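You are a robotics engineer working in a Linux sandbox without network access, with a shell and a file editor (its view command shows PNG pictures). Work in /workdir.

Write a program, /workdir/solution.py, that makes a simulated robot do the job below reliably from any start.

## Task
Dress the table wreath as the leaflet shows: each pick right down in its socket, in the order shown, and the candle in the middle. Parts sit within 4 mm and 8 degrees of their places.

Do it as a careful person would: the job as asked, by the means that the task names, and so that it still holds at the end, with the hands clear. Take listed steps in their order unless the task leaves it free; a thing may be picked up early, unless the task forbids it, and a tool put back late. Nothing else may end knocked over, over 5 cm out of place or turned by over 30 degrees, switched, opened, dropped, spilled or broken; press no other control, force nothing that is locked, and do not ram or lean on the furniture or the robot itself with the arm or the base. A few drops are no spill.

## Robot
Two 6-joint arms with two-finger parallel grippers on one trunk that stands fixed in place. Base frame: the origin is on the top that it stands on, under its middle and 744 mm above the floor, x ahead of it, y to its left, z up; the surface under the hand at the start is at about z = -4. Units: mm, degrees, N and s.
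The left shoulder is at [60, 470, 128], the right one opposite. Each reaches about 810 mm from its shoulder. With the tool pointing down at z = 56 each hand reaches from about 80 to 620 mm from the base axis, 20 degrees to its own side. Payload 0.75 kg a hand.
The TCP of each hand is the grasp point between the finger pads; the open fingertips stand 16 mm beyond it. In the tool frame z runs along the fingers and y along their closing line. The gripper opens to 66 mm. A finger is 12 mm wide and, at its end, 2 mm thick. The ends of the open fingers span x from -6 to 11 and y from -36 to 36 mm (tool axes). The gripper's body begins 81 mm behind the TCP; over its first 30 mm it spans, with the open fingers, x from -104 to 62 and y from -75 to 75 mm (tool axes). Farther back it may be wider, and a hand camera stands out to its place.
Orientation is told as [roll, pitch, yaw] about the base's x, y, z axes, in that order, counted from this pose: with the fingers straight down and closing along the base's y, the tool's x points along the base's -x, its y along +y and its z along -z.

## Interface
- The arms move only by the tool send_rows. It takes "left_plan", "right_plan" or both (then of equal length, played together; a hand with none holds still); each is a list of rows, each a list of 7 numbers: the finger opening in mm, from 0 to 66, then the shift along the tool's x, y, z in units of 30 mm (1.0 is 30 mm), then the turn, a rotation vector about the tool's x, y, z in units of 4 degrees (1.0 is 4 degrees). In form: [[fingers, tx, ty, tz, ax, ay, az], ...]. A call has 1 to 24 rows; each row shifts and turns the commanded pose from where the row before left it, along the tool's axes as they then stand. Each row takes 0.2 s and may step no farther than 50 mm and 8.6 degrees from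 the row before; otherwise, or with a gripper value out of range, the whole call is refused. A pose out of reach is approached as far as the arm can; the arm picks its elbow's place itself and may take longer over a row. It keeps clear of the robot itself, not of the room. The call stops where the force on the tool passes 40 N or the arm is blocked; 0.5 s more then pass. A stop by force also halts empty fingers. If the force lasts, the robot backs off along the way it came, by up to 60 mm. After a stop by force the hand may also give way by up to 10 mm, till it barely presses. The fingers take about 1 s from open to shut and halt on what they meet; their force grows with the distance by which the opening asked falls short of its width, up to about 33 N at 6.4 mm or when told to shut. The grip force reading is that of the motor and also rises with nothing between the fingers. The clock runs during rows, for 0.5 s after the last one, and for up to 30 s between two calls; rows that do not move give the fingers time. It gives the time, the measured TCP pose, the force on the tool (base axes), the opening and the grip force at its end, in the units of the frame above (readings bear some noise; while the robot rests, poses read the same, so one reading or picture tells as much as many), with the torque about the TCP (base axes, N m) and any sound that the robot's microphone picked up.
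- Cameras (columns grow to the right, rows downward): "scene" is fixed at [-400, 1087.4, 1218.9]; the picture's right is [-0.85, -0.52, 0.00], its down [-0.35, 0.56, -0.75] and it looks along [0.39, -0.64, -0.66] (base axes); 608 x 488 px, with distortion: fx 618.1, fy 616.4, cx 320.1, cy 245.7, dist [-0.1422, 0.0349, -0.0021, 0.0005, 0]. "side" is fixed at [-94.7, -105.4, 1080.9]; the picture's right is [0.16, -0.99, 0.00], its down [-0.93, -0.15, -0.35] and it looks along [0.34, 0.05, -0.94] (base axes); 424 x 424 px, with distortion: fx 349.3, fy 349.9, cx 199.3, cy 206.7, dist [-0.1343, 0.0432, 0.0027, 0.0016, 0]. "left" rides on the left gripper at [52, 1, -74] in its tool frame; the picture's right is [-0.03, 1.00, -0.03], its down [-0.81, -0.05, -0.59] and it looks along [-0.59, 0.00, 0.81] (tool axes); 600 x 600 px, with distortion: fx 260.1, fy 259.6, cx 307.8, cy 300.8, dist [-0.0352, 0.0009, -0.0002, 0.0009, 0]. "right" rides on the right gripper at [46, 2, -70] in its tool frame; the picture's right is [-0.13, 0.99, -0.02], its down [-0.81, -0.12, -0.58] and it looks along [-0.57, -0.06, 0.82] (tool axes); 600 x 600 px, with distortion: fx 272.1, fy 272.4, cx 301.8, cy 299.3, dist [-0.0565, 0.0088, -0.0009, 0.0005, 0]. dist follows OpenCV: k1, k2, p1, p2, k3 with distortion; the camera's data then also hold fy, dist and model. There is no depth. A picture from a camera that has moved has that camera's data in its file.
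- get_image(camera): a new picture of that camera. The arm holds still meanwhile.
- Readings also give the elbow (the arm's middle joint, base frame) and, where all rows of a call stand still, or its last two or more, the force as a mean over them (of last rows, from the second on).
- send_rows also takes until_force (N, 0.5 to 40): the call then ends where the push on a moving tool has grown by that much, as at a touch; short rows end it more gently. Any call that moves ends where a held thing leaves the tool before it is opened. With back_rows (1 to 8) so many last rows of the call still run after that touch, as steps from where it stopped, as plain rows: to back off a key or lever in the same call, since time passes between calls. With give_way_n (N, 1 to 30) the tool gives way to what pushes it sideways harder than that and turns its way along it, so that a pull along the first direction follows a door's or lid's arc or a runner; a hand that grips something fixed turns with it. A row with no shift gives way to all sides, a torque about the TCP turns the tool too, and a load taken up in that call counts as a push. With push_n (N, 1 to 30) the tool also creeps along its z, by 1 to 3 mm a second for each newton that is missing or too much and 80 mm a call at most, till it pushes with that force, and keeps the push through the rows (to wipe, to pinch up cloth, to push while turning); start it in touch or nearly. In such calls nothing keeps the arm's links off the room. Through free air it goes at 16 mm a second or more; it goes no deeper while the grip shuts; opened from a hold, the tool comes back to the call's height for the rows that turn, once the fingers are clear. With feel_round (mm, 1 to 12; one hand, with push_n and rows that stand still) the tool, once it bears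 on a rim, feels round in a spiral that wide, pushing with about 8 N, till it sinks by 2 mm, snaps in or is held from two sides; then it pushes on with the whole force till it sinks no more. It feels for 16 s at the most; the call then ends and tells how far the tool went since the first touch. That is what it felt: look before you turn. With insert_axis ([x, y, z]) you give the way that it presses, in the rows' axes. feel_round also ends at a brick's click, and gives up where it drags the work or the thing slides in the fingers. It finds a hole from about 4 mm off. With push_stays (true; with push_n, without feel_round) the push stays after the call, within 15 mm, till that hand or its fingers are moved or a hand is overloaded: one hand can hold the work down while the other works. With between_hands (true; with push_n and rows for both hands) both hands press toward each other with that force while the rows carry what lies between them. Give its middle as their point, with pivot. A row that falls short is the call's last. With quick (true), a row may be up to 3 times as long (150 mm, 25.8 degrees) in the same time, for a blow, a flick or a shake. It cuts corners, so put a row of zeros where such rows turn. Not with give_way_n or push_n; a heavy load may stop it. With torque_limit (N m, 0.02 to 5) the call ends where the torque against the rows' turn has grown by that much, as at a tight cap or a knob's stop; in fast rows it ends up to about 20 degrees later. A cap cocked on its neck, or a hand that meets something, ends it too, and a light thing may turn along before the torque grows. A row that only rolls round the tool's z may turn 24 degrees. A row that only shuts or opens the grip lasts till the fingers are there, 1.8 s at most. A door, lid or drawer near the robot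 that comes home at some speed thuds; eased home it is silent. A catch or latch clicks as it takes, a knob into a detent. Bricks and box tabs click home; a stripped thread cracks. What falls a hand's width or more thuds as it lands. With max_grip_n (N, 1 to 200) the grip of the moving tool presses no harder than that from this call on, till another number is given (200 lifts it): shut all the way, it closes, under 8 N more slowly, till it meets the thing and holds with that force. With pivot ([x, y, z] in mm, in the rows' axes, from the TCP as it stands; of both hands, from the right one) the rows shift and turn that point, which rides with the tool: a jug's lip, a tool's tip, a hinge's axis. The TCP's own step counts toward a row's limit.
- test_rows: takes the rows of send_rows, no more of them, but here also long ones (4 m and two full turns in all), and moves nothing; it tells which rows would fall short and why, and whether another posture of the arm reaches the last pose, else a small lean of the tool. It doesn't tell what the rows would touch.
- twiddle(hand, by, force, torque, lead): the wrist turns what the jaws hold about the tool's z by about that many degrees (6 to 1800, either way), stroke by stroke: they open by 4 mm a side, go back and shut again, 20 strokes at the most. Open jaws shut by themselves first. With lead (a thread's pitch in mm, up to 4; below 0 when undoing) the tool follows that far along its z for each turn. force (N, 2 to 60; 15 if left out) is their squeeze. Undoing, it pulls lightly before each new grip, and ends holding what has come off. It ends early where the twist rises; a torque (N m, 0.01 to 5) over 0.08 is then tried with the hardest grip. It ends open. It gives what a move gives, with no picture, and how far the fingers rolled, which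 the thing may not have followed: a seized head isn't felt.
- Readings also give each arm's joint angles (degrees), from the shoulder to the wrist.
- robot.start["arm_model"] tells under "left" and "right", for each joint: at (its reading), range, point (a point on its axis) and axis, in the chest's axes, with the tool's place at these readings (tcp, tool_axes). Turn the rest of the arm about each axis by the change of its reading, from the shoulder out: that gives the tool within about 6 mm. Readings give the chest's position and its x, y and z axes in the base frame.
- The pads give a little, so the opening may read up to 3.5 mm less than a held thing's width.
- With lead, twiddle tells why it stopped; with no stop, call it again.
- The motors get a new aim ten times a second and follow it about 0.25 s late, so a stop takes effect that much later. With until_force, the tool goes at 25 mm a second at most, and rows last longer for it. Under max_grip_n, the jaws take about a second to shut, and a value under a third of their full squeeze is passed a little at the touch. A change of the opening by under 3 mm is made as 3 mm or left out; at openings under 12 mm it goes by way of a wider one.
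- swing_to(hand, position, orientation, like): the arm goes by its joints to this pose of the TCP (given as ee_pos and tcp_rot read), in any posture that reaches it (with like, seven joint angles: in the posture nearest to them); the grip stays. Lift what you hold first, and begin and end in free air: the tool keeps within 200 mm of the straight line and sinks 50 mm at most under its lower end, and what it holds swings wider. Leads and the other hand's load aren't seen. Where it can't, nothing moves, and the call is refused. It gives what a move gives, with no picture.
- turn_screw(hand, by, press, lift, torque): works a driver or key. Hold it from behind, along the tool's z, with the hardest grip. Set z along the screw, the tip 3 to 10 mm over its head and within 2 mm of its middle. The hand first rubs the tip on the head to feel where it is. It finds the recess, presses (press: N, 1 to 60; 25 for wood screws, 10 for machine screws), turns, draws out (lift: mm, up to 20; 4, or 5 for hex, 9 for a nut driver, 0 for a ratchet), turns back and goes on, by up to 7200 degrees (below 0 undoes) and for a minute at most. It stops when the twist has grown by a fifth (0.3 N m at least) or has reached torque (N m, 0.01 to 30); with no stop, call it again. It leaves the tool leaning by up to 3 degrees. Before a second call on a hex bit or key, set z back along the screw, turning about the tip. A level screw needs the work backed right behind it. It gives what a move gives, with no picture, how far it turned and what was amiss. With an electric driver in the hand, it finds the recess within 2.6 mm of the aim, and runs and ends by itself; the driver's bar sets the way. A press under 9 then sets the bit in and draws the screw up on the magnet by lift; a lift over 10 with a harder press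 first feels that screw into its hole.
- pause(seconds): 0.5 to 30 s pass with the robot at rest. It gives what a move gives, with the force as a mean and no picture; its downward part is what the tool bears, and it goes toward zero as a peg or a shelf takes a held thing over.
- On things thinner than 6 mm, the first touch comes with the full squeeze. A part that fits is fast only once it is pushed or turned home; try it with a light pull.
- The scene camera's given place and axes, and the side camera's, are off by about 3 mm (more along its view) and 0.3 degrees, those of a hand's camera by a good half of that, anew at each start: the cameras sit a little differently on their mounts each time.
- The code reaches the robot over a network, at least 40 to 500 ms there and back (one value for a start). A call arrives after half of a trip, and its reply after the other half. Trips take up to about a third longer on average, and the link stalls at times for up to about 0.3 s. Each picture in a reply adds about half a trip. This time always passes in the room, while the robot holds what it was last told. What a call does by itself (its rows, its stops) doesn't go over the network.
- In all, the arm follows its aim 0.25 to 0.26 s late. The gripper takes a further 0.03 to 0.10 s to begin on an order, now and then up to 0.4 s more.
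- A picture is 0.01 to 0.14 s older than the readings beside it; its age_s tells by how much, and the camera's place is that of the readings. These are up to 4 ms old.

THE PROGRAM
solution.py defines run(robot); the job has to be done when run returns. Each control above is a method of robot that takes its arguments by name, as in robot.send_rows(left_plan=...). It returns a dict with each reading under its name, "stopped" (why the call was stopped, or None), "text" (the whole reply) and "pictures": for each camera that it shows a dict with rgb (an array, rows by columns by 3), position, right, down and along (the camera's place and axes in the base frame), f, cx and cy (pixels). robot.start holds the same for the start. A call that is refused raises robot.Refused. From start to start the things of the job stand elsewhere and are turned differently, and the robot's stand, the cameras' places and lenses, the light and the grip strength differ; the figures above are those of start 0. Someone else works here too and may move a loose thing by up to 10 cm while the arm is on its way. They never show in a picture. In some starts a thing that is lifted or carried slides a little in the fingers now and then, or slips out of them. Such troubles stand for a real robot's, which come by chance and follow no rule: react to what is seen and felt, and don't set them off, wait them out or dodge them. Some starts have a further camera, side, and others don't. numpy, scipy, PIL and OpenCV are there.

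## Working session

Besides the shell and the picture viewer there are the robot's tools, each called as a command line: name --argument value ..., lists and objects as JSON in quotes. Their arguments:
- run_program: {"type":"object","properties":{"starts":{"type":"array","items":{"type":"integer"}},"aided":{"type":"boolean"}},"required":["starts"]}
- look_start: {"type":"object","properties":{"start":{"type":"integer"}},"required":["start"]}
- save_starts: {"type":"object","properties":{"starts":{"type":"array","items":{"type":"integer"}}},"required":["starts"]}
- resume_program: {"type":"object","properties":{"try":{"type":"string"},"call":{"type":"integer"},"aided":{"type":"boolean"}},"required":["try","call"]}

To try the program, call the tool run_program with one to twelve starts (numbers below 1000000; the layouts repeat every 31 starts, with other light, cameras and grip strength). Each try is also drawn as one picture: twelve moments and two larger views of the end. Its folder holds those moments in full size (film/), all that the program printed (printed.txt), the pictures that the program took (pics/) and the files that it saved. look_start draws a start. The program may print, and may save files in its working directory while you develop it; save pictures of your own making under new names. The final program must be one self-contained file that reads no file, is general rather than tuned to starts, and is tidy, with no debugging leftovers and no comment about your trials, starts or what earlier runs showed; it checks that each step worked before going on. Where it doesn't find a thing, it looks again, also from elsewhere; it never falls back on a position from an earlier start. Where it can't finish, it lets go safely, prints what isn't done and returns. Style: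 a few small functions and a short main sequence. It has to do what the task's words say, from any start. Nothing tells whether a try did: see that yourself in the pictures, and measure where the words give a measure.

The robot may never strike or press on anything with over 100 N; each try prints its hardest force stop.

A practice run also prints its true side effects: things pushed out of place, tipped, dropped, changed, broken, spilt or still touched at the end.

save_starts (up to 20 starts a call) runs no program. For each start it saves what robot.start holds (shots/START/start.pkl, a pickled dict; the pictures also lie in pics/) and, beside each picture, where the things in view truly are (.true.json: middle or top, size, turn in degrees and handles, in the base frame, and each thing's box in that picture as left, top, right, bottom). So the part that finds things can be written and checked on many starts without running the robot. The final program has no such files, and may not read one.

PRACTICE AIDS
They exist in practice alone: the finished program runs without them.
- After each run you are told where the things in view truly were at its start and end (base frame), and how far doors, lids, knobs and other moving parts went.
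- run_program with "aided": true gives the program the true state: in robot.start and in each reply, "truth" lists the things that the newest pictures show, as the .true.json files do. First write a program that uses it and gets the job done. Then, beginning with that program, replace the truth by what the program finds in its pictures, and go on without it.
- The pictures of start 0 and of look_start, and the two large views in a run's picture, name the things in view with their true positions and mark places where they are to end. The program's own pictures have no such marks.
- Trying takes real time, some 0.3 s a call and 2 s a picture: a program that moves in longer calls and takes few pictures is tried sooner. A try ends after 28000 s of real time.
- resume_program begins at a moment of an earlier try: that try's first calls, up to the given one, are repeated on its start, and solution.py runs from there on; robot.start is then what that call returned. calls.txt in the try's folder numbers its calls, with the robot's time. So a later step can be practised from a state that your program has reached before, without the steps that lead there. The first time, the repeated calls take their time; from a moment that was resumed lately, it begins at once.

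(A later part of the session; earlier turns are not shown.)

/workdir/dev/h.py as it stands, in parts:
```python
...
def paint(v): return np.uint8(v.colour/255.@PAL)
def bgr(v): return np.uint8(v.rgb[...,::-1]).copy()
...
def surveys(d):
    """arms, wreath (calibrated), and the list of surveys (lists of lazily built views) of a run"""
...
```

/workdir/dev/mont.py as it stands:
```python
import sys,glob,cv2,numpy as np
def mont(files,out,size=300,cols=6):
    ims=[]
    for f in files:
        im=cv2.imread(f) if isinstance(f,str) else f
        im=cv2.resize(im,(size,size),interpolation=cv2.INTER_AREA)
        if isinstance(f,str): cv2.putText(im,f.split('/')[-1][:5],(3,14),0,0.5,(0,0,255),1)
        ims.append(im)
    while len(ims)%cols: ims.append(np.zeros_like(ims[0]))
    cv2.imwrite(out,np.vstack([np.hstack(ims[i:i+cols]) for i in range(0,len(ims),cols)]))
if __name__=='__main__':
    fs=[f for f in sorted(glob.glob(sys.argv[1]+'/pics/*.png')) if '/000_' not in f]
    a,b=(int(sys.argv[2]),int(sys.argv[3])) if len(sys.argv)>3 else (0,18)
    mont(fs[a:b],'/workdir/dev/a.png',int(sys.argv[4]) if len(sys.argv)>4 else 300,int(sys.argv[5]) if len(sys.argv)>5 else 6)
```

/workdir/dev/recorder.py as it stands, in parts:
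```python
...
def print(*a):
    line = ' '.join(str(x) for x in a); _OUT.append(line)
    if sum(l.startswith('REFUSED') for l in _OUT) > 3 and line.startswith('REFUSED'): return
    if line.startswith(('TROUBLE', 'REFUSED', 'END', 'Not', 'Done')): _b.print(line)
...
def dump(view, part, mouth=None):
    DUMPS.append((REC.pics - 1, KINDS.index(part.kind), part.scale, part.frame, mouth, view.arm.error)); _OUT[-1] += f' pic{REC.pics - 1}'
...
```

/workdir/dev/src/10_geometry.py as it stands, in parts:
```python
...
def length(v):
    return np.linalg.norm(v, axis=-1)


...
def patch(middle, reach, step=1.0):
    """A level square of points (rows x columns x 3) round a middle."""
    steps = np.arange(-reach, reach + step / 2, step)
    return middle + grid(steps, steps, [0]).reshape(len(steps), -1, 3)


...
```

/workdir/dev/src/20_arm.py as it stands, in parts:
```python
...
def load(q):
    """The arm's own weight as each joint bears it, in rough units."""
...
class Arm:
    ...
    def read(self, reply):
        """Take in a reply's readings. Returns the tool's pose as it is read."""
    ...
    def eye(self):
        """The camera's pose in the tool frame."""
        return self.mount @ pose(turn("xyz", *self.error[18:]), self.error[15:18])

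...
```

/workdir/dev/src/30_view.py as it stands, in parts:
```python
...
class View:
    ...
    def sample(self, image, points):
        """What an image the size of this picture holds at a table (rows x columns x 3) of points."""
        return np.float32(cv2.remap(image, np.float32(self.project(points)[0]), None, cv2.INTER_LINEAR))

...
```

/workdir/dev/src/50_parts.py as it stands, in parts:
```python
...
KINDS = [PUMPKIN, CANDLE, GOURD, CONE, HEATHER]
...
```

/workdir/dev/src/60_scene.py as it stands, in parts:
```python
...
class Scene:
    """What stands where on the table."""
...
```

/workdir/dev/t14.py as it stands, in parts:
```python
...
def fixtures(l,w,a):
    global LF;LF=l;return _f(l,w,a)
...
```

```bash
cd /workdir && grep -v "step \[" runs/025_start209/out.txt | sed -n '50,200p' | cut -c1-220; cat dev/h.py
```

```text
    left [-1.1  0.3 -0.6] [0. 0. 1.] 0.73 
  costs [[4.7, 4.2, 4.2], [4.2, 3.4, 3.5], [1.5, 1.4, 1.5]]
MOVE gourd right -> 2 lean 33 cost 1 call 272
      route 7 2.0 6.5
    close [-0.   0.7 -1.3] [ 0. -0.  1.] 0.31 
TROUBLE 280 the gourd is not where it was
Trouble: the gourd is not where it was.
  found pumpkin [([345.0, -105.0, 55.0], 1, 0.88), ([267.0, 56.0, 55.0], 0, 0.85), ([447.0, 44.0, 55.0], 2, 0.83)]
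  found candle [([352.0, -2.0, 51.0], 0, 0.64)]
  found gourd [([150.0, 135.0, 38.0], 0, 0.42), ([446.0, 266.0, 39.0], 0, 0.48), ([517.0, 259.0, 39.0], 1, 0.42)]
  found pine cone [([243.0, -311.0, 52.0], 15, 0.79), ([165.0, -243.0, 52.0], 7, 0.72), ([172.0, -318.0, 52.0], 6, 0.7)]
  found heather [([412.0, -222.0, 12.0], 78, 0.71), ([240.0, -233.0, 71.0], 5, 0.66), ([506.0, 182.0, 70.0], 2, 0.63)]
  costs [[4.4, 3.8, 3.8], [2.3, 1.5, 1.5], [4.4, 3.9, 3.9]]
MOVE gourd left -> 6 lean 33 cost 1 call 354
    close [0.2 0.1 0.3] [0. 0. 1.] 0.36 
TROUBLE 360 the gourd is not where it was
Trouble: the gourd is not where it was.
  found pumpkin [([345.0, -105.0, 56.0], 1, 0.86), ([267.0, 56.0, 55.0], 0, 0.84), ([447.0, 44.0, 55.0], 2, 0.87)]
  found candle [([352.0, -2.0, 50.0], 0, 0.65)]
  found gourd [([446.0, 266.0, 39.0], 1, 0.48), ([517.0, 259.0, 39.0], 1, 0.42), ([150.0, 135.0, 39.0], 0, 0.43)]
  found pine cone [([243.0, -311.0, 52.0], 4, 0.8), ([165.0, -243.0, 52.0], 4, 0.66), ([172.0, -318.0, 52.0], 1, 0.7)]
  found heather [([411.0, -222.0, 13.0], 77, 0.71), ([239.0, -233.0, 69.0], 4, 0.71), ([506.0, 182.0, 69.0], 3, 0.65)]
  costs [[4.2, 3.4, 3.4], [2.4, 1.5, 1.6], [5.3, 4.7, 4.7]]
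MOVE gourd left -> 10 lean 33 cost 2 call 434
    close [-0.3  0.6 -0.4] [-0.  0.  1.] 0.4 
TROUBLE 440 the gourd is not where it was
Trouble: the gourd is not where it was.
  found pumpkin [([447.0, 44.0, 55.0], 2, 0.86), ([345.0, -105.0, 55.0], 1, 0.88), ([267.0, 56.0, 55.0], 1, 0.84)]
  found candle [([352.0, -2.0, 50.0], 0, 0.64)]
  found gourd [([446.0, 266.0, 39.0], 1, 0.48), ([150.0, 135.0, 38.0], 1, 0.41), ([517.0, 259.0, 38.0], 1, 0.43)]
  found pine cone [([243.0, -311.0, 52.0], 2, 0.77), ([172.0, -319.0, 52.0], 1, 0.71), ([165.0, -243.0, 52.0], 5, 0.72)]
  found heather [([411.0, -222.0, 14.0], 76, 0.72), ([239.0, -233.0, 69.0], 3, 0.67), ([506.0, 182.0, 69.0], 3, 0.64)]
  costs [[5.3, 5.5, 5.1], [5.4, 5.6, 5.3], [2.6, 2.9, 2.4]]
MOVE gourd right -> 10 lean 33 cost 2 call 513
      route 14 2.0 10.0
    close [ 0.1 -0.2 -0.2] [-0. -0.  1.] 0.31 
TROUBLE 521 the gourd is not where it was
Trouble: the gourd is not where it was.
  found pumpkin [([345.0, -105.0, 55.0], 1, 0.86), ([447.0, 44.0, 55.0], 2, 0.85), ([267.0, 56.0, 55.0], 0, 0.85)]
  found candle [([352.0, -3.0, 50.0], 0, 0.65)]
  found gourd [([446.0, 266.0, 39.0], 0, 0.49), ([517.0, 259.0, 39.0], 1, 0.45), ([150.0, 135.0, 38.0], 1, 0.42)]
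  found pine cone [([243.0, -311.0, 52.0], 2, 0.79), ([165.0, -243.0, 52.0], 4, 0.72), ([172.0, -319.0, 52.0], 0, 0.73)]
  found heather [([412.0, -222.0, 13.0], 78, 0.71), ([239.0, -233.0, 69.0], 3, 0.68), ([506.0, 182.0, 69.0], 4, 0.67)]
  costs [[5.3, 5.4, 5.2], [5.4, 5.5, 5.3], [4.0, 4.1, 3.7]]
MOVE gourd left -> 10 lean 27 cost 4 call 595
    close [ 0.2  0.3 -0.2] [0. 0. 1.] 0.4 
    at [-0.1 -0.1  0. ] 0.36
    gripped 38.39733289313361
      held [2.  0.4 0.5] [21.2 -0.3 39.4] moved [-0.4 -0.7  0.3] 0.47  pic152
      follow [10] [ 0.  -0.4  0. ] 0.0 [0.]
      held [2.2 0.8 0.5] [22.1  0.7 39.2] moved [ 0.8  0.9 -0.3] 0.31  pic153
      held [2.1 0.8 0.6] [21.6 -0.5 39.5] moved [ 0.3 -0.2  0. ] 0.27  pic154
      RETRY 19.9 view [0.39, -0.46, -0.8] pic155
      held [2.  0.5 0.9] [20.  -0.3 40.5] moved [-1.2 -0.   1. ] 0.48  pic156
      follow [ 2 10] [0.1 0.2 0. ] 0.05 [1. 0.]
      held [2.2 0.6 1. ] [20.5 -0.2 40.5] moved [0.4 0.1 0. ] 0.33  pic157
      held [2.2 0.5 1. ] [20.4 -0.7 40.5] moved [ 0.4 -0.4 -0. ] 0.36  pic158
    left [-0.1 -0.1  0.3] [0. 0. 1.] 0.36 
  costs [[5.3, 5.4], [5.3, 5.5]]
MOVE gourd left -> 2 lean 33 cost 5 call 661
    close [-0.8 -0.7 -0.4] [0. 0. 1.] 0.32 
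TROUBLE 669 the gourd is not where it was
Trouble: the gourd is not where it was.
  found pumpkin [([345.0, -105.0, 55.0], 1, 0.87), ([267.0, 56.0, 55.0], 0, 0.86), ([447.0, 44.0, 55.0], 2, 0.86)]
  found candle [([352.0, -2.0, 50.0], 0, 0.65)]
  found gourd [([517.0, 259.0, 38.0], 1, 0.4), ([259.0, -49.0, 57.0], 1, 0.33), ([446.0, 266.0, 39.0], 0, 0.45)]
  found pine cone [([243.0, -311.0, 52.0], 2, 0.75), ([172.0, -318.0, 52.0], 5, 0.7), ([165.0, -243.0, 52.0], 12, 0.72)]
  found heather [([412.0, -222.0, 12.0], 78, 0.72), ([240.0, -233.0, 71.0], 4, 0.65), ([506.0, 182.0, 69.0], 3, 0.65)]
  costs [[5.7, 6.1], [5.4, 5.9]]
MOVE gourd left -> 2 lean 33 cost 6 call 742
    close [-0.1 -0.8 -0.1] [0. 0. 1.] 0.35 
TROUBLE 748 the gourd is not where it was
Trouble: the gourd is not where it was.
  found pumpkin [([345.0, -105.0, 55.0], 1, 0.87), ([447.0, 44.0, 55.0], 2, 0.85), ([267.0, 56.0, 56.0], 1, 0.85)]
  found candle [([352.0, -2.0, 50.0], 0, 0.64)]
  found gourd [([446.0, 266.0, 39.0], 0, 0.47), ([516.0, 259.0, 39.0], 1, 0.38), ([259.0, -49.0, 57.0], 2, 0.33)]
  found pine cone [([242.0, -311.0, 52.0], 7, 0.78), ([165.0, -243.0, 52.0], 10, 0.73), ([172.0, -319.0, 52.0], 1, 0.72)]
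  found heather [([411.0, -222.0, 13.0], 77, 0.71), ([506.0, 182.0, 70.0], 3, 0.65), ([240.0, -233.0, 69.0], 4, 0.66)]
  costs [[6.3, 6.8], [5.9, 6.5]]
MOVE gourd left -> 2 lean 33 cost 6 call 821
    close [ 0.6 -0.2 -0.7] [ 0. -0.  1.] 0.44 
    at [ 0.   0.7 -0.6] 0.47
    gripped 40.40711064787064
      held [-2.4  0.4  8.4] [20.9  1.5 45.1] moved [-3.   0.5  3.1] 0.45  pic211
      follow [1 2 3] [-0.7 -0.   0. ] 0.1 [0.2 0.2 0.1]
      held [-2.3  0.4  8.6] [20.5  1.4 45.6] moved [-0.4 -0.   0.5] 0.5  pic212
      RETRY 5.1 view [0.36, -0.57, -0.74] pic213
      held [-2.5  0.4  8.6] [19.6  1.5 46.1] moved [-1.3  0.   0.9] 0.43  pic214
      follow [1 2 3] [0.1 0.2 0. ] -0.09 [0.2 0.2 0.1]
      held [-2.6  0.2  8.6] [19.4  1.6 46.1] moved [-0.2  0.1  0. ] 0.46  pic215
      RETRY 2.8 view [0.31, -0.56, -0.77] pic216
      route 16 2.0 18.8
      held [-2.4  0.4  8.6] [21.6  1.3 44.8] moved [ 2.  -0.2 -1.2] 0.49  pic217
      route 17 5.3 20
      follow [1 2 3] [-0.2  0.1  0. ] 0.03 [0.3 0.3 0.2]
      held [-2.4  0.3  8.6] [21.5  1.3 44.9] moved [-0.1  0.   0. ] 0.51  pic218
      held [-2.5  0.5  8.5] [21.3  1.9 44.9] moved [-0.3  0.6  0.1] 0.31  pic219
    left [ 0.3  0.5 -0.6] [0. 0. 1.] 0.32 
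  costs [[6.8]]
MOVE gourd left -> 6 lean 27 cost 7 call 908
    close [ 0.3 -0.1  0.6] [0. 0. 1.] 0.35 
TROUBLE 915 the gourd is not where it was
Trouble: the gourd is not where it was.
  found pumpkin [([345.0, -105.0, 55.0], 1, 0.87), ([267.0, 56.0, 56.0], 0, 0.85), ([447.0, 44.0, 55.0], 1, 0.85)]
  found candle [([352.0, -2.0, 51.0], 0, 0.66)]
  found gourd [([446.0, 266.0, 38.0], 0, 0.45), ([259.0, -49.0, 57.0], 2, 0.3), ([439.0, -61.0, 56.0], 1, 0.33)]
  found pine cone [([243.0, -311.0, 52.0], 3, 0.79), ([165.0, -243.0, 52.0], 11, 0.7), ([172.0, -318.0, 52.0], 1, 0.7)]
  found heather [([412.0, -222.0, 13.0], 78, 0.71), ([240.0, -234.0, 69.0], 4, 0.68), ([506.0, 182.0, 70.0], 2, 0.64)]
  costs [[7.5]]
MOVE gourd left -> 6 lean 33 cost 8 call 988
    close [ 0.2 -0.6  0.8] [0. 0. 1.] 0.32 
TROUBLE 994 the gourd is not where it was
Trouble: the gourd is not where it was.
  found pumpkin [([345.0, -105.0, 55.0], 1, 0.88), ([267.0, 56.0, 56.0], 0, 0.84), ([447.0, 44.0, 55.0], 1, 0.85)]
  found candle [([352.0, -2.0, 51.0], 0, 0.64)]
  found gourd [([446.0, 266.0, 39.0], 0, 0.46), ([440.0, -61.0, 56.0], 1, 0.32), ([259.0, -49.0, 57.0], 1, 0.32)]
  found pine cone [([243.0, -311.0, 52.0], 5, 0.8), ([172.0, -318.0, 52.0], 3, 0.7), ([165.0, -243.0, 52.0], 10, 0.73)]
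  found heather [([412.0, -222.0, 12.0], 79, 0.71), ([239.0, -233.0, 69.0], 4, 0.67), ([506.0, 182.0, 69.0], 3, 0.64)]
  costs [[8.8]]
MOVE gourd left -> 6 lean 27 cost 9 call 1067
    close [-0.2 -0.   0.6] [0. 0. 1.] 0.4 
    at [0.2 0.  0.2] 0.25
    gripped 39.66666621191489
      held [-1.6  0.4  6.9] [17.6  0.3 45.9] moved [-3.3  0.   1.8] 0.47  pic272
      follow [5 6 7] [0.8 0.  0. ] 0.18 [0.4 0.1 0.1]
      held [-1.2  0.6  7.1] [19.3  1.  45.5] moved [ 1.7  0.7 -0.4] 0.33  pic273
      held [-1.2  0.6  7. ] [16.9  1.2 46.6] moved [-0.7  0.9  0.7] 0.44  pic274
    left [ 0.   0.5 -0.5] [-0.  0.  1.] 0.34 
  costs [[2.7, 6.2, 5.3], [2.5, 6.0, 5.1], [3.0, 7.0, 6.6]]
MOVE pine cone right -> 1 lean 33 cost 3 call 1108
    close [-0.   0.7 -1.1] [0. 0. 1.] 0.68 
    at [-0.3  0.7  0.1] 0.66
    gripped 35.964444032136164
      held [ 0.5  0.4 -0.6] [27.5  1.3 44.9] moved [-1.6 -0.5  1. ] 0.8  pic279
      follow [1 3] [-0.5 -0.1  0. ] 0.03 [0.  0.2]
      held [ 0.7  0.3 -0.7] [27.6  1.3 44.9] moved [ 0.1 -0.   0. ] 0.72  pic280
      held [ 0.7  0.3 -0.8] [28.3  1.4 44.4] moved [ 0.8  0.1 -0.5] 0.71  pic281
    left [-0.8 -0.4 -0.1] [0. 0. 1.] 0.63 
  costs [[6.1, 5.2], [5.9, 5.0]]
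MOVE pine cone right -> 9 lean 46 cost 5 call 1152
    close [-0.4  0.3 -1.5] [ 0.1 -0.1  1. ] 0.77 
    at [-0.   0.7  0.1] 0.26
    gripped 35.752888479005954
      held [ 1.1  0.4 -0.3] [41.6 -2.9 33.7] moved [ 2.9 -1.4 -2.3] 0.74  pic286
      follow [7 9] [0.3 0.6 0. ] -0.38 [0.4 0. ]
      held [ 1.1  0.2 -0.5] [41.7 -3.  33.3] moved [ 0.1 -0.2 -0.3] 0.57  pic287
      RETRY 2.1 view [-0.12, 0.72, -0.68] pic288
      held [ 1.   0.5 -0.7] [41.9 -3.  32.7] moved [ 0.4 -0.1 -1. ] 0.72  pic289
      follow [7 9] [-0.1  0.   0. ] 0.03 [0.4 0. ]
      held [ 1.2  0.2 -0.7] [41.8 -3.1 33. ] moved [-0.1 -0.1  0.3] 0.55  pic290
      held [ 0.7  0.5 -0.8] [41.5 -3.  32.8] moved [-0.5 -0.   0.1] 0.33  pic291
"""offline harness"""
import glob,pickle,json,os,sys,time,numpy as np,cv2
np.set_printoptions(precision=2,suppress=True,linewidth=190)
for _f in sorted(glob.glob('/workdir/dev/src/*.py')): exec(compile(open(_f).read(),_f,'exec'))
sys.path.insert(0,'/workdir/dev')
from mont import mont
class Fake:
    def __init__(s,start): s.start=start
def rgbof(f): return cv2.imread(f)[...,::-1].copy()
def load_run(d):
    d=d if '/' in d else '/workdir/runs/'+d
    L=pickle.load(open(d+'/log.pkl','rb'))
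    rob=Fake(L[0][2]);arms={n:Arm(rob,n) for n in('left','right')}
    fs=[f for f in sorted(glob.glob(d+'/pics/*.png'),key=lambda f:int(os.path.basename(f).split('_')[0])) if '/000_' not in f]
    views=[];tr=list(L[0][2].get('truth',[]))
    for (n,kw,o),f in zip([l for l in L if l[0]=='get_image'],fs):
        c=kw['camera'];p=dict(o['pictures'][c],rgb=rgbof(f));v=View(arms[c],p);v.file=f;v.truth=o.get('truth',[]);views.append(v)
        for t in v.truth:
            if not any(t['name']==u['name'] and np.linalg.norm(np.subtract(t['centre'],u['centre']))<5 for u in tr): tr.append(t)
    return list(arms.values()),views,tr
SURVEYS=sorted(os.path.basename(d) for d in glob.glob('/workdir/runs/00[89]_*'))
def load_cal(d):
    arms,views,tr=load_run(d);w,es=pickle.load(open(f'/workdir/runs/{d}/cal.pkl','rb'))
    for a,e in zip(arms,es): a.error=e
    for v in views: v.place();v.classify(Wreath(w).table)
    return arms,views,tr,Wreath(w)
def to_mine(tr,W):
    T=[t for t in tr if 'wreath' in t['name']][0]
    R=turn('z',(W.phase-T['yaw']+15)%30-15)
    return pose(R,W.middle-R@np.r_[T['centre'][:2],T['foot_top_z'][1]])

PAL=np.float32([(0,120,0),(255,120,0),(0,230,230),(0,140,255),(255,255,255),(0,0,255),(255,0,255),(90,90,90),(120,255,200)])
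def paint(v): return np.uint8(v.colour/255.@PAL)
def bgr(v): return np.uint8(v.rgb[...,::-1]).copy()
KN={'pumpkin':PUMPKIN,'gourd':GOURD,'pine':CONE,'heather':HEATHER,'pillar':CANDLE}
HALF={'pu':33,'go':34.5,'pi':41.5,'he':47.5,'ca':40}
def crop(v,p,size=220,span=60,parts=None,img=None,mid=None):
    """virtual pinhole camera looking at the part, with outlines"""
    mid=p.foot+p.axis*HALF[p.kind.name[:2]]*p.scale if mid is None else mid
    z=unit(mid-v.eye);x=unit(np.cross(z,UP+[1e-3,0,0]));y=np.cross(z,x);D=length(mid-v.eye)
    st=np.linspace(-span,span,size);pts=mid+st[None,:,None]*x+st[:,None,None]*y
    im=cv2.remap(bgr(v) if img is None else img,np.float32(v.project(pts)[0]),None,cv2.INTER_CUBIC)
    for q,col in zip([p] if parts is None else parts,[(255,255,0),(0,0,255)]):
        for b in q.kind.bodies:
            r=outline(v,q,b)[0]-v.eye;uv=(np.c_[r@x,r@y]/(r@z)[:,None]*D+span)/(2*span)*(size-1)
            for u in np.round(uv).astype(int):
                if 0<=u.min() and u.max()<size: im[u[1],u[0]]=col
    return im

def surveys(d):
    """arms, wreath (calibrated), and the list of surveys (lists of lazily built views) of a run"""
    d='/workdir/runs/'+d
    L=pickle.load(open(d+'/log.pkl','rb'));rob=Fake(L[0][2]);arms={n:Arm(rob,n) for n in('left','right')}
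    fs=[f for f in sorted(glob.glob(d+'/pics/*.png'),key=lambda f:int(os.path.basename(f).split('_')[0])) if '/000_' not in f]
    P=[];op={}
    for k,(n,kw,o) in enumerate(L):
        if isinstance(o,str): continue
        op={s:o.get(s+'_opening',op.get(s)) for s in arms}
        if n=='get_image': P.append((k,kw['camera'],o,op[kw['camera']]))
    def view(i):
        k,c,o,opening=P[i];arms[c].opening=opening;v=View(arms[c],dict(o['pictures'][c],rgb=rgbof(fs[i])));v.truth=o.get('truth',[]);v.call=k;return v
    S=[i for i in range(len(P)-21) if [p[1] for p in P[i:i+22]]==['left']*11+['right']*11 and P[i+21][0]-P[i][0]<80 and i+21<len(fs)]
    if not os.path.exists(d+'/cal.pkl'):
        vs=[view(i) for i in range(22)];W=calibrate(vs)
        for v in vs: v.place()
        pickle.dump((face_front(W,vs).values,[a.error for a in arms.values()]),open(d+'/cal.pkl','wb'))
    w,es=pickle.load(open(d+'/cal.pkl','rb'))
    for a,e in zip(arms.values(),es): a.error=e
    W=Wreath(w)
    for i in (0,11): view(i).classify(W.table)
    return list(arms.values()),W,S,lambda i:view(i).classify(W.table)
def truth_of(views):
    tr=[]
    for v in views:
        for t in v.truth:
            if not any(t['name']==u['name'] and np.linalg.norm(np.subtract(t['centre'],u['centre']))<5 for u in tr): tr.append(t)
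    return tr
```

```bash
cd /workdir && cat > dev/t30.py <<'E'
exec(open('/workdir/dev/h.py').read())
arms,W,S,view=surveys('025_start209')
print(S)
ims=[]
for i in (52,53,153,5):
    v=view(i);ims+= [bgr(v),paint(v)]
cv2.imwrite('dev/a.png',mont([cv2.resize(i,(450,450)) for i in ims],4) if True else None)
E
cat dev/mont.py; python dev/t30.py
```

```text
import sys,glob,cv2,numpy as np
def mont(files,out,size=300,cols=6):
    ims=[]
    for f in files:
        im=cv2.imread(f) if isinstance(f,str) else f
        im=cv2.resize(im,(size,size),interpolation=cv2.INTER_AREA)
        if isinstance(f,str): cv2.putText(im,f.split('/')[-1][:5],(3,14),0,0.5,(0,0,255),1)
        ims.append(im)
    while len(ims)%cols: ims.append(np.zeros_like(ims[0]))
    cv2.imwrite(out,np.vstack([np.hstack(ims[i:i+cols]) for i in range(0,len(ims),cols)]))
if __name__=='__main__':
    fs=[f for f in sorted(glob.glob(sys.argv[1]+'/pics/*.png')) if '/000_' not in f]
    a,b=(int(sys.argv[2]),int(sys.argv[3])) if len(sys.argv)>3 else (0,18)
    mont(fs[a:b],'/workdir/dev/a.png',int(sys.argv[4]) if len(sys.argv)>4 else 300,int(sys.argv[5]) if len(sys.argv)>5 else 6)
grain -97.86572
[0, 55, 79, 103, 127, 162, 186, 223, 247, 324, 346, 368, 390, 412, 434, 456, 478, 500, 522, 544, 566, 588]Traceback (most recent call last):
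  File "/workdir/dev/t30.py", line 7, in <module>
    cv2.imwrite('dev/a.png',mont([cv2.resize(i,(450,450)) for i in ims],4) if True else None)
                            ~~~~^^^^^^^^^^^^^^^^^^^^^^^^^^^^^^^^^^^^^^^^^^
  File "/workdir/dev/mont.py", line 10, in mont
    cv2.imwrite(out,np.vstack([np.hstack(ims[i:i+cols]) for i in range(0,len(ims),cols)]))
    ~~~~~~~~~~~^^^^^^^^^^^^^^^^^^^^^^^^^^^^^^^^^^^^^^^^^^^^^^^^^^^^^^^^^^^^^^^^^^^^^^^^^^^
cv2.error: OpenCV(4.12.0) :-1: error: (-5:Bad argument) in function 'imwrite'
> Overload resolution failed:
>  - Expected 'filename' to be a str or path-like object
>  - Expected 'filename' to be a str or path-like object
```

View /workdir/dev/a.png

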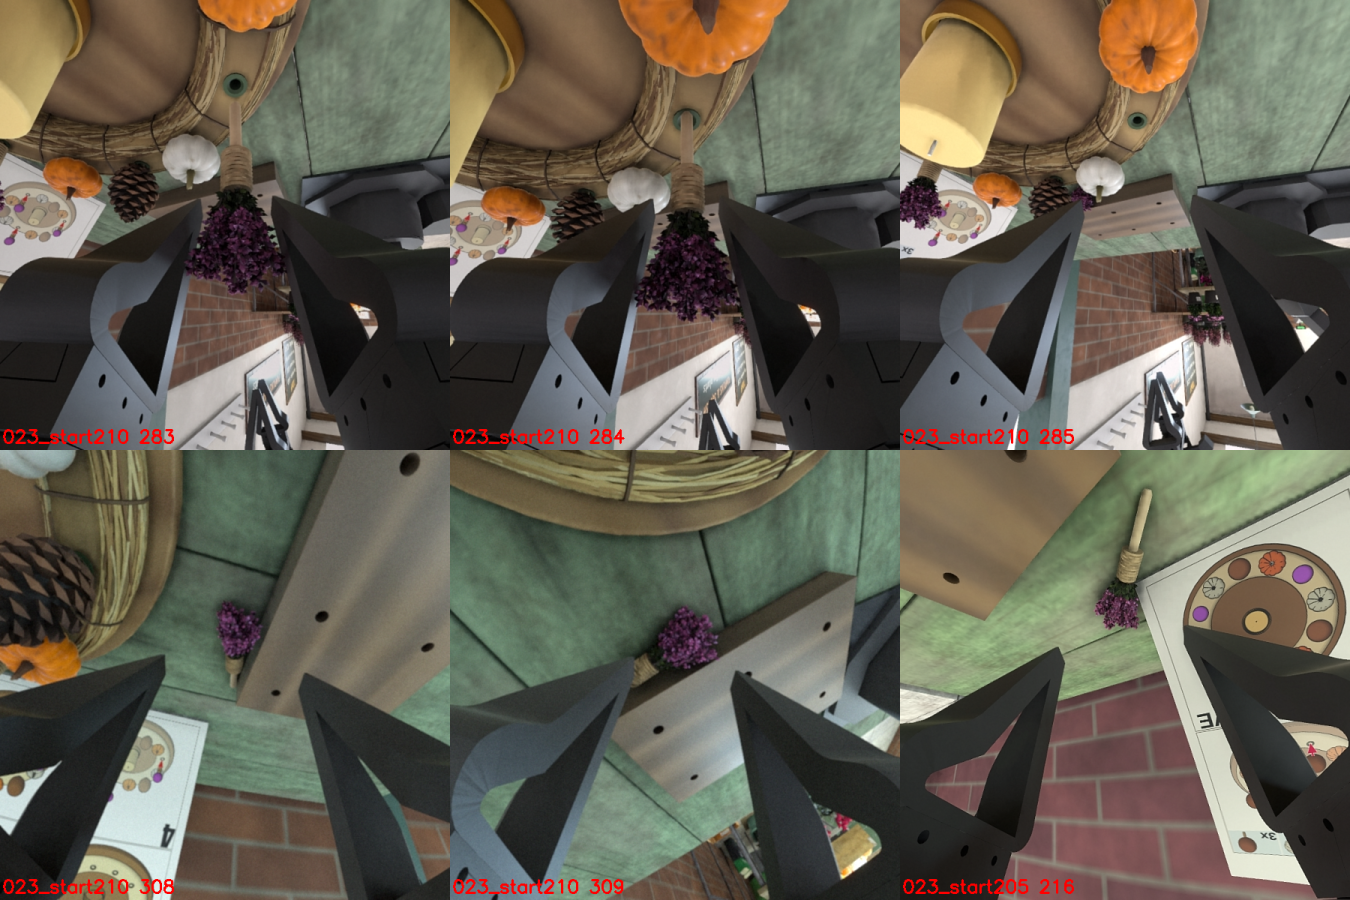

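```bash
cd /workdir && cat > dev/t30.py <<'E'
exec(open('/workdir/dev/h.py').read())
arms,W,S,view=surveys('025_start209')
ims=[]
for i in (53,54,153,5):
    v=view(i);ims+= [bgr(v),paint(v)]
mont(ims,'dev/a.png',400,4)
E
python dev/t30.py
```

```text
(no output)
```

View /workdir/dev/a.png

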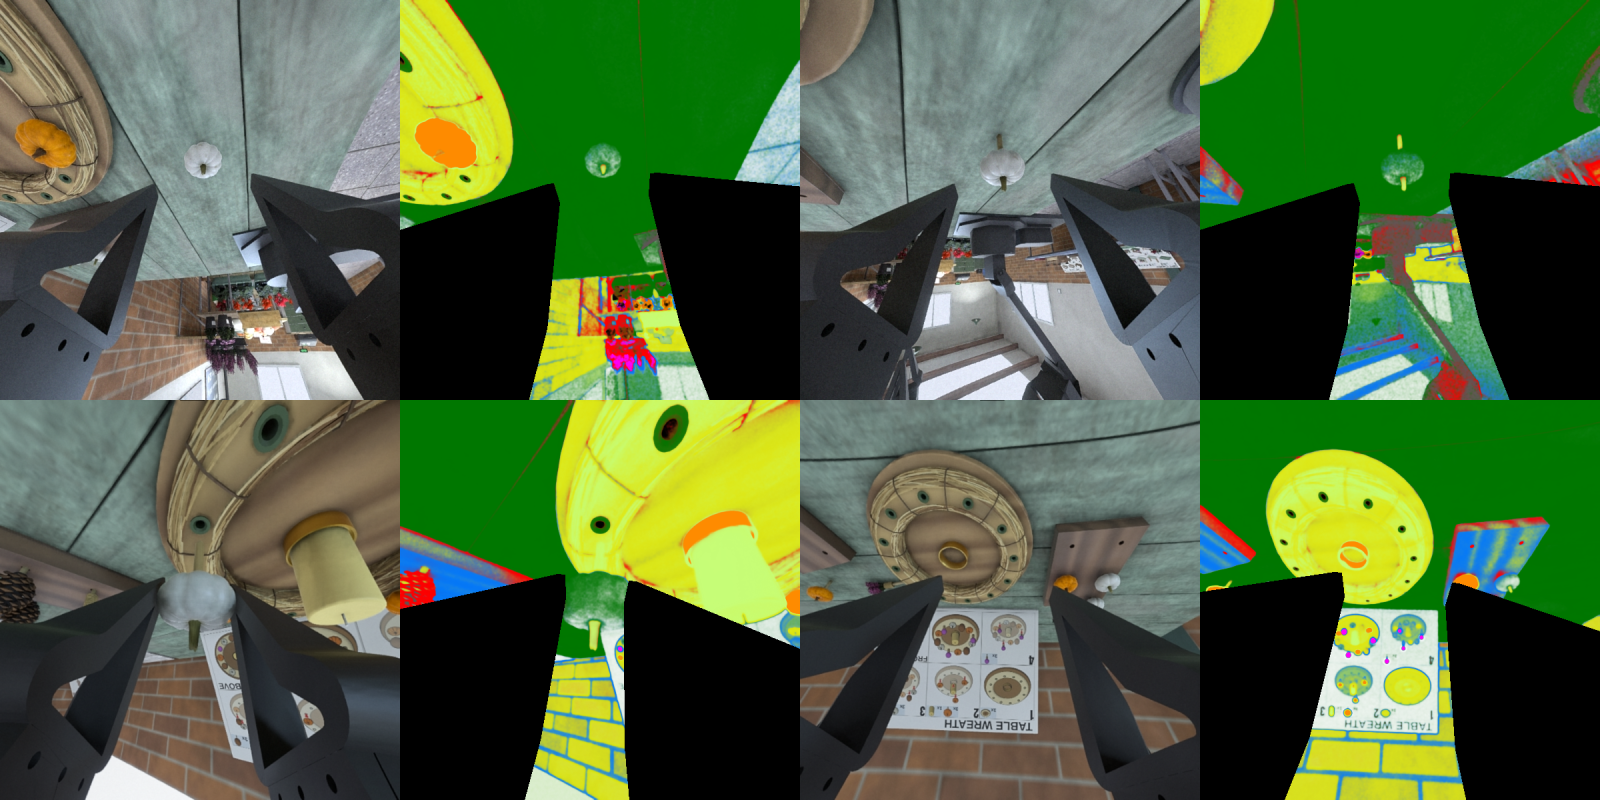

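```bash
cd /workdir && cat > dev/t31.py <<'E'
exec(open('/workdir/dev/h.py').read())
import io,contextlib
def feats(v,table):
    logs = np.log(cv2.GaussianBlur(np.float32(v.rgb), (0, 0), 1.0) + 4)
    ground = patch(np.array([300, 0, table]), 500, 8)[28:88]
    seen = v.sample(logs, ground)[v.sample(v.clear, ground) > 0.999]
    seen = seen[((seen - v.arm.cast) @ [[0.5, 1], [-1, -1], [0.5, 0]] < [0.05, 0.1]).all(-1)]
    ref=np.median(np.vstack([seen, np.tile(v.arm.cast, (100, 1))]), axis=0)
    M=np.float32([[1, 0, 1], [-1, -1, 0], [0, 1, 0]])
    return (logs-ref)@M, ref@M, (seen-ref)@M
out={}
for d in sys.argv[1:]:
  try:
    with contextlib.redirect_stdout(io.StringIO()):
        arms,W,S,view=surveys(d)
        vs=[view(i) for i in range(22)]
        sc=Scene(W,vs)
  except Exception as e: print(d,e); continue
  for arm in arms:
    R={k.name:[] for k in KINDS};T=[];refs=[];P=[]
    for v in vs:
        if v.arm is not arm: continue
        F,ref,seen=feats(v,W.table);refs.append(ref);T.append(seen)
        for p in sc.parts:
            pts=patch(p.middle,6,2)
            if v.sample(v.clear,pts).min()>.9 and length(p.middle-v.eye)<450: R[p.kind.name].append(np.median(v.sample(np.float32(F),pts).reshape(-1,3),0))
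        tent=sc.fixtures[:81*50].reshape(81,50,3)[8:35,3:-3]
        ok=v.sample(v.clear,tent)>.99
        if ok.sum()>200 and v.eye[0]<tent[0,:,0].min():
            f=v.sample(np.float32(F),tent)[ok];P.append(np.median(f[f[:,2]>np.median(f[:,2])],0))
    T=np.vstack(T)
    out[d,arm.name]=dict(R,paper=P,ref=refs,tsd=T.std(0))
    print(d,arm.name[0],'table',np.mean(refs,0),'sd',T.std(0),'gourd',np.median(R['gourd'],0) if R['gourd'] else None,'paper',np.median(P,0) if P else None,flush=True)
pickle.dump(out,open('/tmp/feat_%s.pkl'%sys.argv[1],'wb'))
E
A=$(ls runs | grep -E '^02[01]_'); B=$(ls runs | grep -E '^02[35]_'); (python dev/t31.py $A > /tmp/a.txt 2>&1 &) ; python dev/t31.py $B > /tmp/b.txt 2>&1; sleep 5; cat /tmp/a.txt /tmp/b.txt
```

```text
020_start101 l table [-0.11 -0.24  5.15] sd [0.03 0.03 0.22] gourd None paper [0.11 0.22 0.41]
020_start101 r table [-0.14 -0.22  4.93] sd [0.03 0.03 0.2 ] gourd [0.12 0.15 0.36] paper [0.13 0.18 0.49]
020_start105 l table [-0.15 -0.12  4.55] sd [0.03 0.02 0.17] gourd [0.14 0.11 0.51] paper [0.14 0.15 0.71]
020_start105 r table [-0.05 -0.1   4.81] sd [0.03 0.02 0.18] gourd [0.13 0.1  0.5 ] paper [0.13 0.14 0.74]
020_start113 l table [-0.09 -0.04  4.72] sd [0.03 0.02 0.2 ] gourd [0.12 0.08 0.4 ] paper [0.13 0.11 0.49]
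020_start113 r table [-0.1  -0.1   4.74] sd [0.03 0.02 0.19] gourd [0.13 0.1  0.39] paper [0.14 0.12 0.54]
020_start120 l table [-0.08 -0.14  4.84] sd [0.03 0.03 0.19] gourd [0.13 0.11 0.49] paper [0.13 0.15 0.68]
020_start120 r table [-0.1  -0.12  4.75] sd [0.03 0.02 0.18] gourd [0.12 0.11 0.53] paper [0.12 0.14 0.7 ]
020_start133 l table [-0.16 -0.14  4.67] sd [0.03 0.03 0.17] gourd [0.1  0.13 0.41] paper [0.1  0.16 0.69]
020_start133 r table [-0.04 -0.23  4.77] sd [0.03 0.03 0.18] gourd [0.1  0.14 0.44] paper [0.1  0.16 0.7 ]
020_start142 l table [-0.1  -0.19  4.89] sd [0.03 0.03 0.21] gourd [0.12 0.12 0.3 ] paper [0.13 0.17 0.57]
020_start142 r table [-0.08 -0.17  4.99] sd [0.03 0.02 0.19] gourd [0.12 0.13 0.23] paper [0.12 0.15 0.56]
020_start149 l table [-0.1  -0.14  4.81] sd [0.03 0.02 0.16] gourd [0.11 0.11 0.46] paper [0.13 0.14 0.69]
020_start149 r table [-0.13 -0.15  4.68] sd [0.03 0.02 0.15] gourd [0.13 0.12 0.47] paper [0.15 0.14 0.67]
020_start157 l table [-0.13 -0.12  4.66] sd [0.03 0.03 0.18] gourd [0.12 0.07 0.7 ] paper [0.11 0.1  0.7 ]
020_start157 r table [-0.16 -0.14  4.7 ] sd [0.03 0.02 0.17] gourd [0.11 0.08 0.75] paper [0.11 0.1  0.67]
021_start161 [Errno 2] No such file or directory: '/workdir/runs/021_start161/log.pkl'
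021_start165 [Errno 2] No such file or directory: '/workdir/runs/021_start165/log.pkl'
021_start166 [Errno 2] No such file or directory: '/workdir/runs/021_start166/log.pkl'
021_start168 l table [-0.15 -0.14  4.74] sd [0.03 0.02 0.19] gourd [0.16 0.15 0.59] paper [0.17 0.19 0.68]
021_start168 r table [-0.19 -0.2   4.63] sd [0.03 0.02 0.18] gourd [0.15 0.15 0.59] paper [0.16 0.18 0.68]
021_start169 [Errno 2] No such file or directory: '/workdir/runs/021_start169/log.pkl'
021_start171 [Errno 2] No such file or directory: '/workdir/runs/021_start171/log.pkl'
021_start172 l table [-0.14 -0.18  4.73] sd [0.03 0.03 0.18] gourd [0.08 0.11 0.35] paper [0.08 0.13 0.54]
021_start172 r table [-0.06 -0.12  4.87] sd [0.02 0.02 0.18] gourd [0.08 0.1  0.35] paper [0.07 0.12 0.61]
021_start174 [Errno 2] No such file or directory: '/workdir/runs/021_start174/log.pkl'
021_start176 [Errno 2] No such file or directory: '/workdir/runs/021_start176/log.pkl'
021_start177 l table [-0.09 -0.14  4.64] sd [0.02 0.03 0.2 ] gourd [0.08 0.09 0.6 ] paper [0.09 0.12 0.68]
021_start177 r table [-0.1  -0.16  4.71] sd [0.02 0.03 0.17] gourd [0.1  0.08 0.56] paper [0.1  0.12 0.66]
021_start178 [Errno 2] No such file or directory: '/workdir/runs/021_start178/log.pkl'
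021_start179 [Errno 2] No such file or directory: '/workdir/runs/021_start179/log.pkl'
023_start192 l table [-0.14 -0.16  4.84] sd [0.03 0.03 0.17] gourd [0.14 0.09 0.4 ] paper [0.15 0.14 0.64]
023_start192 r table [-0.12 -0.13  4.72] sd [0.03 0.03 0.2 ] gourd [0.15 0.09 0.36] paper [0.15 0.13 0.64]
023_start196 l table [-0.03 -0.15  4.78] sd [0.03 0.03 0.18] gourd [0.12 0.08 0.6 ] paper [0.12 0.1  0.68]
023_start196 r table [-0.09 -0.13  4.83] sd [0.03 0.03 0.17] gourd [0.11 0.07 0.59] paper [0.12 0.09 0.62]
023_start197 l table [-0.11 -0.17  4.99] sd [0.03 0.02 0.2 ] gourd [0.11 0.11 0.29] paper [0.1  0.13 0.38]
023_start197 r table [-0.19 -0.23  4.91] sd [0.03 0.02 0.19] gourd [0.11 0.13 0.32] paper [0.12 0.15 0.41]
023_start200 l table [-0.18 -0.16  4.84] sd [0.03 0.04 0.23] gourd [0.12 0.08 0.24] paper [0.13 0.11 0.48]
023_start200 r table [-0.13 -0.1   4.8 ] sd [0.03 0.03 0.23] gourd [0.13 0.07 0.22] paper [0.13 0.1  0.49]
023_start202 l table [-0.03 -0.24  4.91] sd [0.03 0.02 0.18] gourd [0.12 0.15 0.38] paper [0.12 0.18 0.6 ]
023_start202 r table [-0.11 -0.11  4.81] sd [0.02 0.02 0.17] gourd [0.12 0.15 0.41] paper [0.12 0.16 0.53]
023_start205 l table [-0.1  -0.3   5.01] sd [0.04 0.03 0.19] gourd [0.12 0.17 0.23] paper [0.11 0.21 0.4 ]
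023_start205 r table [-0.14 -0.3   4.97] sd [0.03 0.03 0.19] gourd [0.13 0.2  0.27] paper [0.14 0.23 0.44]
023_start210 l table [-0.2  -0.16  4.7 ] sd [0.03 0.03 0.19] gourd [0.12 0.13 0.44] paper [0.13 0.16 0.68]
023_start210 r table [-0.09 -0.14  4.8 ] sd [0.03 0.03 0.18] gourd [0.11 0.11 0.44] paper [0.13 0.13 0.6 ]
025_start207 l table [-0.27 -0.17  4.83] sd [0.03 0.02 0.2 ] gourd [0.15 0.11 0.37] paper [0.17 0.15 0.6 ]
025_start207 r table [-0.18 -0.17  4.8 ] sd [0.03 0.02 0.2 ] gourd [0.14 0.13 0.36] paper [0.15 0.16 0.63]
025_start209 l table [-0.16 -0.05  4.75] sd [0.03 0.03 0.18] gourd [0.1  0.06 0.33] paper [0.11 0.09 0.48]
025_start209 r table [-0.13 -0.03  4.83] sd [0.02 0.02 0.19] gourd None paper [0.1  0.08 0.44]
025_start212 l table [-0.1  -0.13  4.62] sd [0.03 0.02 0.16] gourd [0.13 0.08 0.43] paper [0.14 0.12 0.83]
025_start212 r table [-0.16 -0.18  4.62] sd [0.03 0.02 0.16] gourd [0.12 0.09 0.48] paper [0.13 0.11 0.74]
025_start214 l table [-0.18 -0.23  4.88] sd [0.03 0.03 0.2 ] gourd [0.11 0.17 0.42] paper [0.11 0.19 0.48]
025_start214 r table [-0.14 -0.15  4.79] sd [0.02 0.02 0.16] gourd [0.11 0.15 0.41] paper [0.12 0.18 0.51]
025_start215 l table [-0.15 -0.12  4.92] sd [0.03 0.04 0.19] gourd [0.11 0.07 0.27] paper [0.11 0.09 0.54]
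025_start215 r table [-0.18 -0.14  4.85] sd [0.03 0.04 0.2 ] gourd [0.13 0.09 0.23] paper [0.13 0.12 0.59]
025_start216 l table [-0.18 -0.25  4.74] sd [0.03 0.03 0.17] gourd [0.11 0.22 0.44] paper [0.12 0.22 0.52]
025_start216 r table [-0.21 -0.27  4.98] sd [0.03 0.03 0.17] gourd [0.13 0.22 0.32] paper [0.14 0.24 0.47]
025_start236 l table [-0.09 -0.07  4.78] sd [0.02 0.02 0.18] gourd [0.1  0.1  0.39] paper [0.11 0.14 0.52]
025_start236 r table [-0.13 -0.21  4.84] sd [0.02 0.02 0.16] gourd [0.1  0.12 0.41] paper [0.11 0.14 0.59]
025_start241 l table [-0.07 -0.23  4.92] sd [0.03 0.03 0.18] gourd [0.09 0.15 0.2 ] paper [0.1  0.17 0.46]
025_start241 r table [-0.09 -0.13  4.88] sd [0.02 0.02 0.17] gourd [0.09 0.14 0.15] paper [0.09 0.17 0.44]
```

```bash
cd /workdir && cat > /tmp/x.py <<'E'
import pickle,glob,numpy as np
np.set_printoptions(precision=3,suppress=True,linewidth=190)
D={}
for f in glob.glob('/tmp/feat_*.pkl'): D.update(pickle.load(open(f,'rb')))
P=np.array([np.median(v['paper'],0) for v in D.values()]);print('paper',P.mean(0),P.std(0))
for k in ('pumpkin','candle','gourd','pine cone','heather'):
    X=np.array([(np.median(v[k],0),np.median(v['paper'],0)) for v in D.values() if len(v[k])>1])
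    within=np.vstack([np.array(v[k])-np.median(v[k],0) for v in D.values() if len(v[k])>1])
    print(k,len(X),'mean',X[:,0].mean(0),'sd',X[:,0].std(0),'| less paper',(X[:,0]-X[:,1]).mean(0),(X[:,0]-X[:,1]).std(0),'within',1.48*np.median(abs(within),0))
E
python /tmp/x.py
```

```text
paper [0.122 0.146 0.582] [0.02  0.038 0.106]
pumpkin 51 mean [ 0.61  -1.191  0.443] sd [0.073 0.499 0.122] | less paper [ 0.487 -1.337 -0.14 ] [0.067 0.489 0.09 ] within [0.01  0.053 0.061]
candle 27 mean [ 0.2   -0.232  0.519] sd [0.035 0.069 0.136] | less paper [ 0.08  -0.376 -0.062] [0.034 0.054 0.127] within [0.006 0.014 0.052]
gourd 50 mean [0.117 0.117 0.407] sd [0.018 0.037 0.128] | less paper [-0.005 -0.028 -0.181] [0.006 0.009 0.095] within [0.005 0.011 0.061]
pine cone 50 mean [ 0.321  0.018 -0.861] sd [0.042 0.059 0.156] | less paper [ 0.199 -0.128 -1.448] [0.032 0.041 0.136] within [0.022 0.025 0.103]
heather 52 mean [ 0.699  0.563 -0.483] sd [0.079 0.078 0.132] | less paper [ 0.577  0.417 -1.066] [0.068 0.063 0.1  ] within [0.02  0.015 0.085]
```

```bash
cd /workdir && cat dev/ed.py dev/t16.py dev/build.sh && cp -r dev/src /tmp/src_025
```

```text
def sub(f,a,b,cnt=1):
    f='/workdir/dev/src/'+f+'.py';s=open(f).read(); assert a in s,(f,a); open(f,'w').write(s.replace(a,b,cnt))
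def between(f,a,b,new):
    f='/workdir/dev/src/'+f+'.py';s=open(f).read(); i=s.index(a); j=s.index(b,i) if b else len(s); open(f,'w').write(s[:i]+new+s[j:])
"""search benchmark: RUN:i,j ..."""
exec(open('/workdir/dev/h.py').read())
import builtins
V='-v' in sys.argv
if not V: print=lambda *a:None
for a in sys.argv[1:]:
    if a=='-v': continue
    d,_,ix=a.partition(':');arms,W,S,view=surveys(d)
    for s in ([S[int(i)] for i in ix.split(',')] if ix else S):
        vs=[view(i) for i in range(s,s+22)];tr=truth_of(vs);t0=time.time();sc=Scene(W,vs);out=f'{d} {s} t{time.time()-t0:.0f} n{len(sc.parts)} placed {sum(sc.place_of(p) is not None for p in sc.parts)}'
        if tr:
          M=to_mine(tr,W);left=list(sc.parts)
          for t in tr:
            k=KN.get(t['name'].split()[0]);c=carry(M,np.array([t['centre']]))[0]
            if k is None: continue
            m=[p for p in left if p.kind is k and length(p.foot+p.axis*p.scale*HALF[k.name[:2]]-c)<12]
            if m: left.remove(m[0])
            else: out+=f' MISS {k.name} {c.round()} {t["tilt"]}'
          for p in left: out+=f' FALSE {p.kind.name} {p.middle.round()} {angle_between(p.axis,UP):.0f}'
        builtins.print(out,flush=True)
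#!/bin/sh
cd /workdir
if [ "$1" = final ]; then cat dev/src/*.py | grep -v '#D$' > solution.py; else cat dev/src/*.py dev/recorder.py > solution.py; fi
python3 -c "import ast;ast.parse(open('/workdir/solution.py').read())" && wc -l solution.py
```

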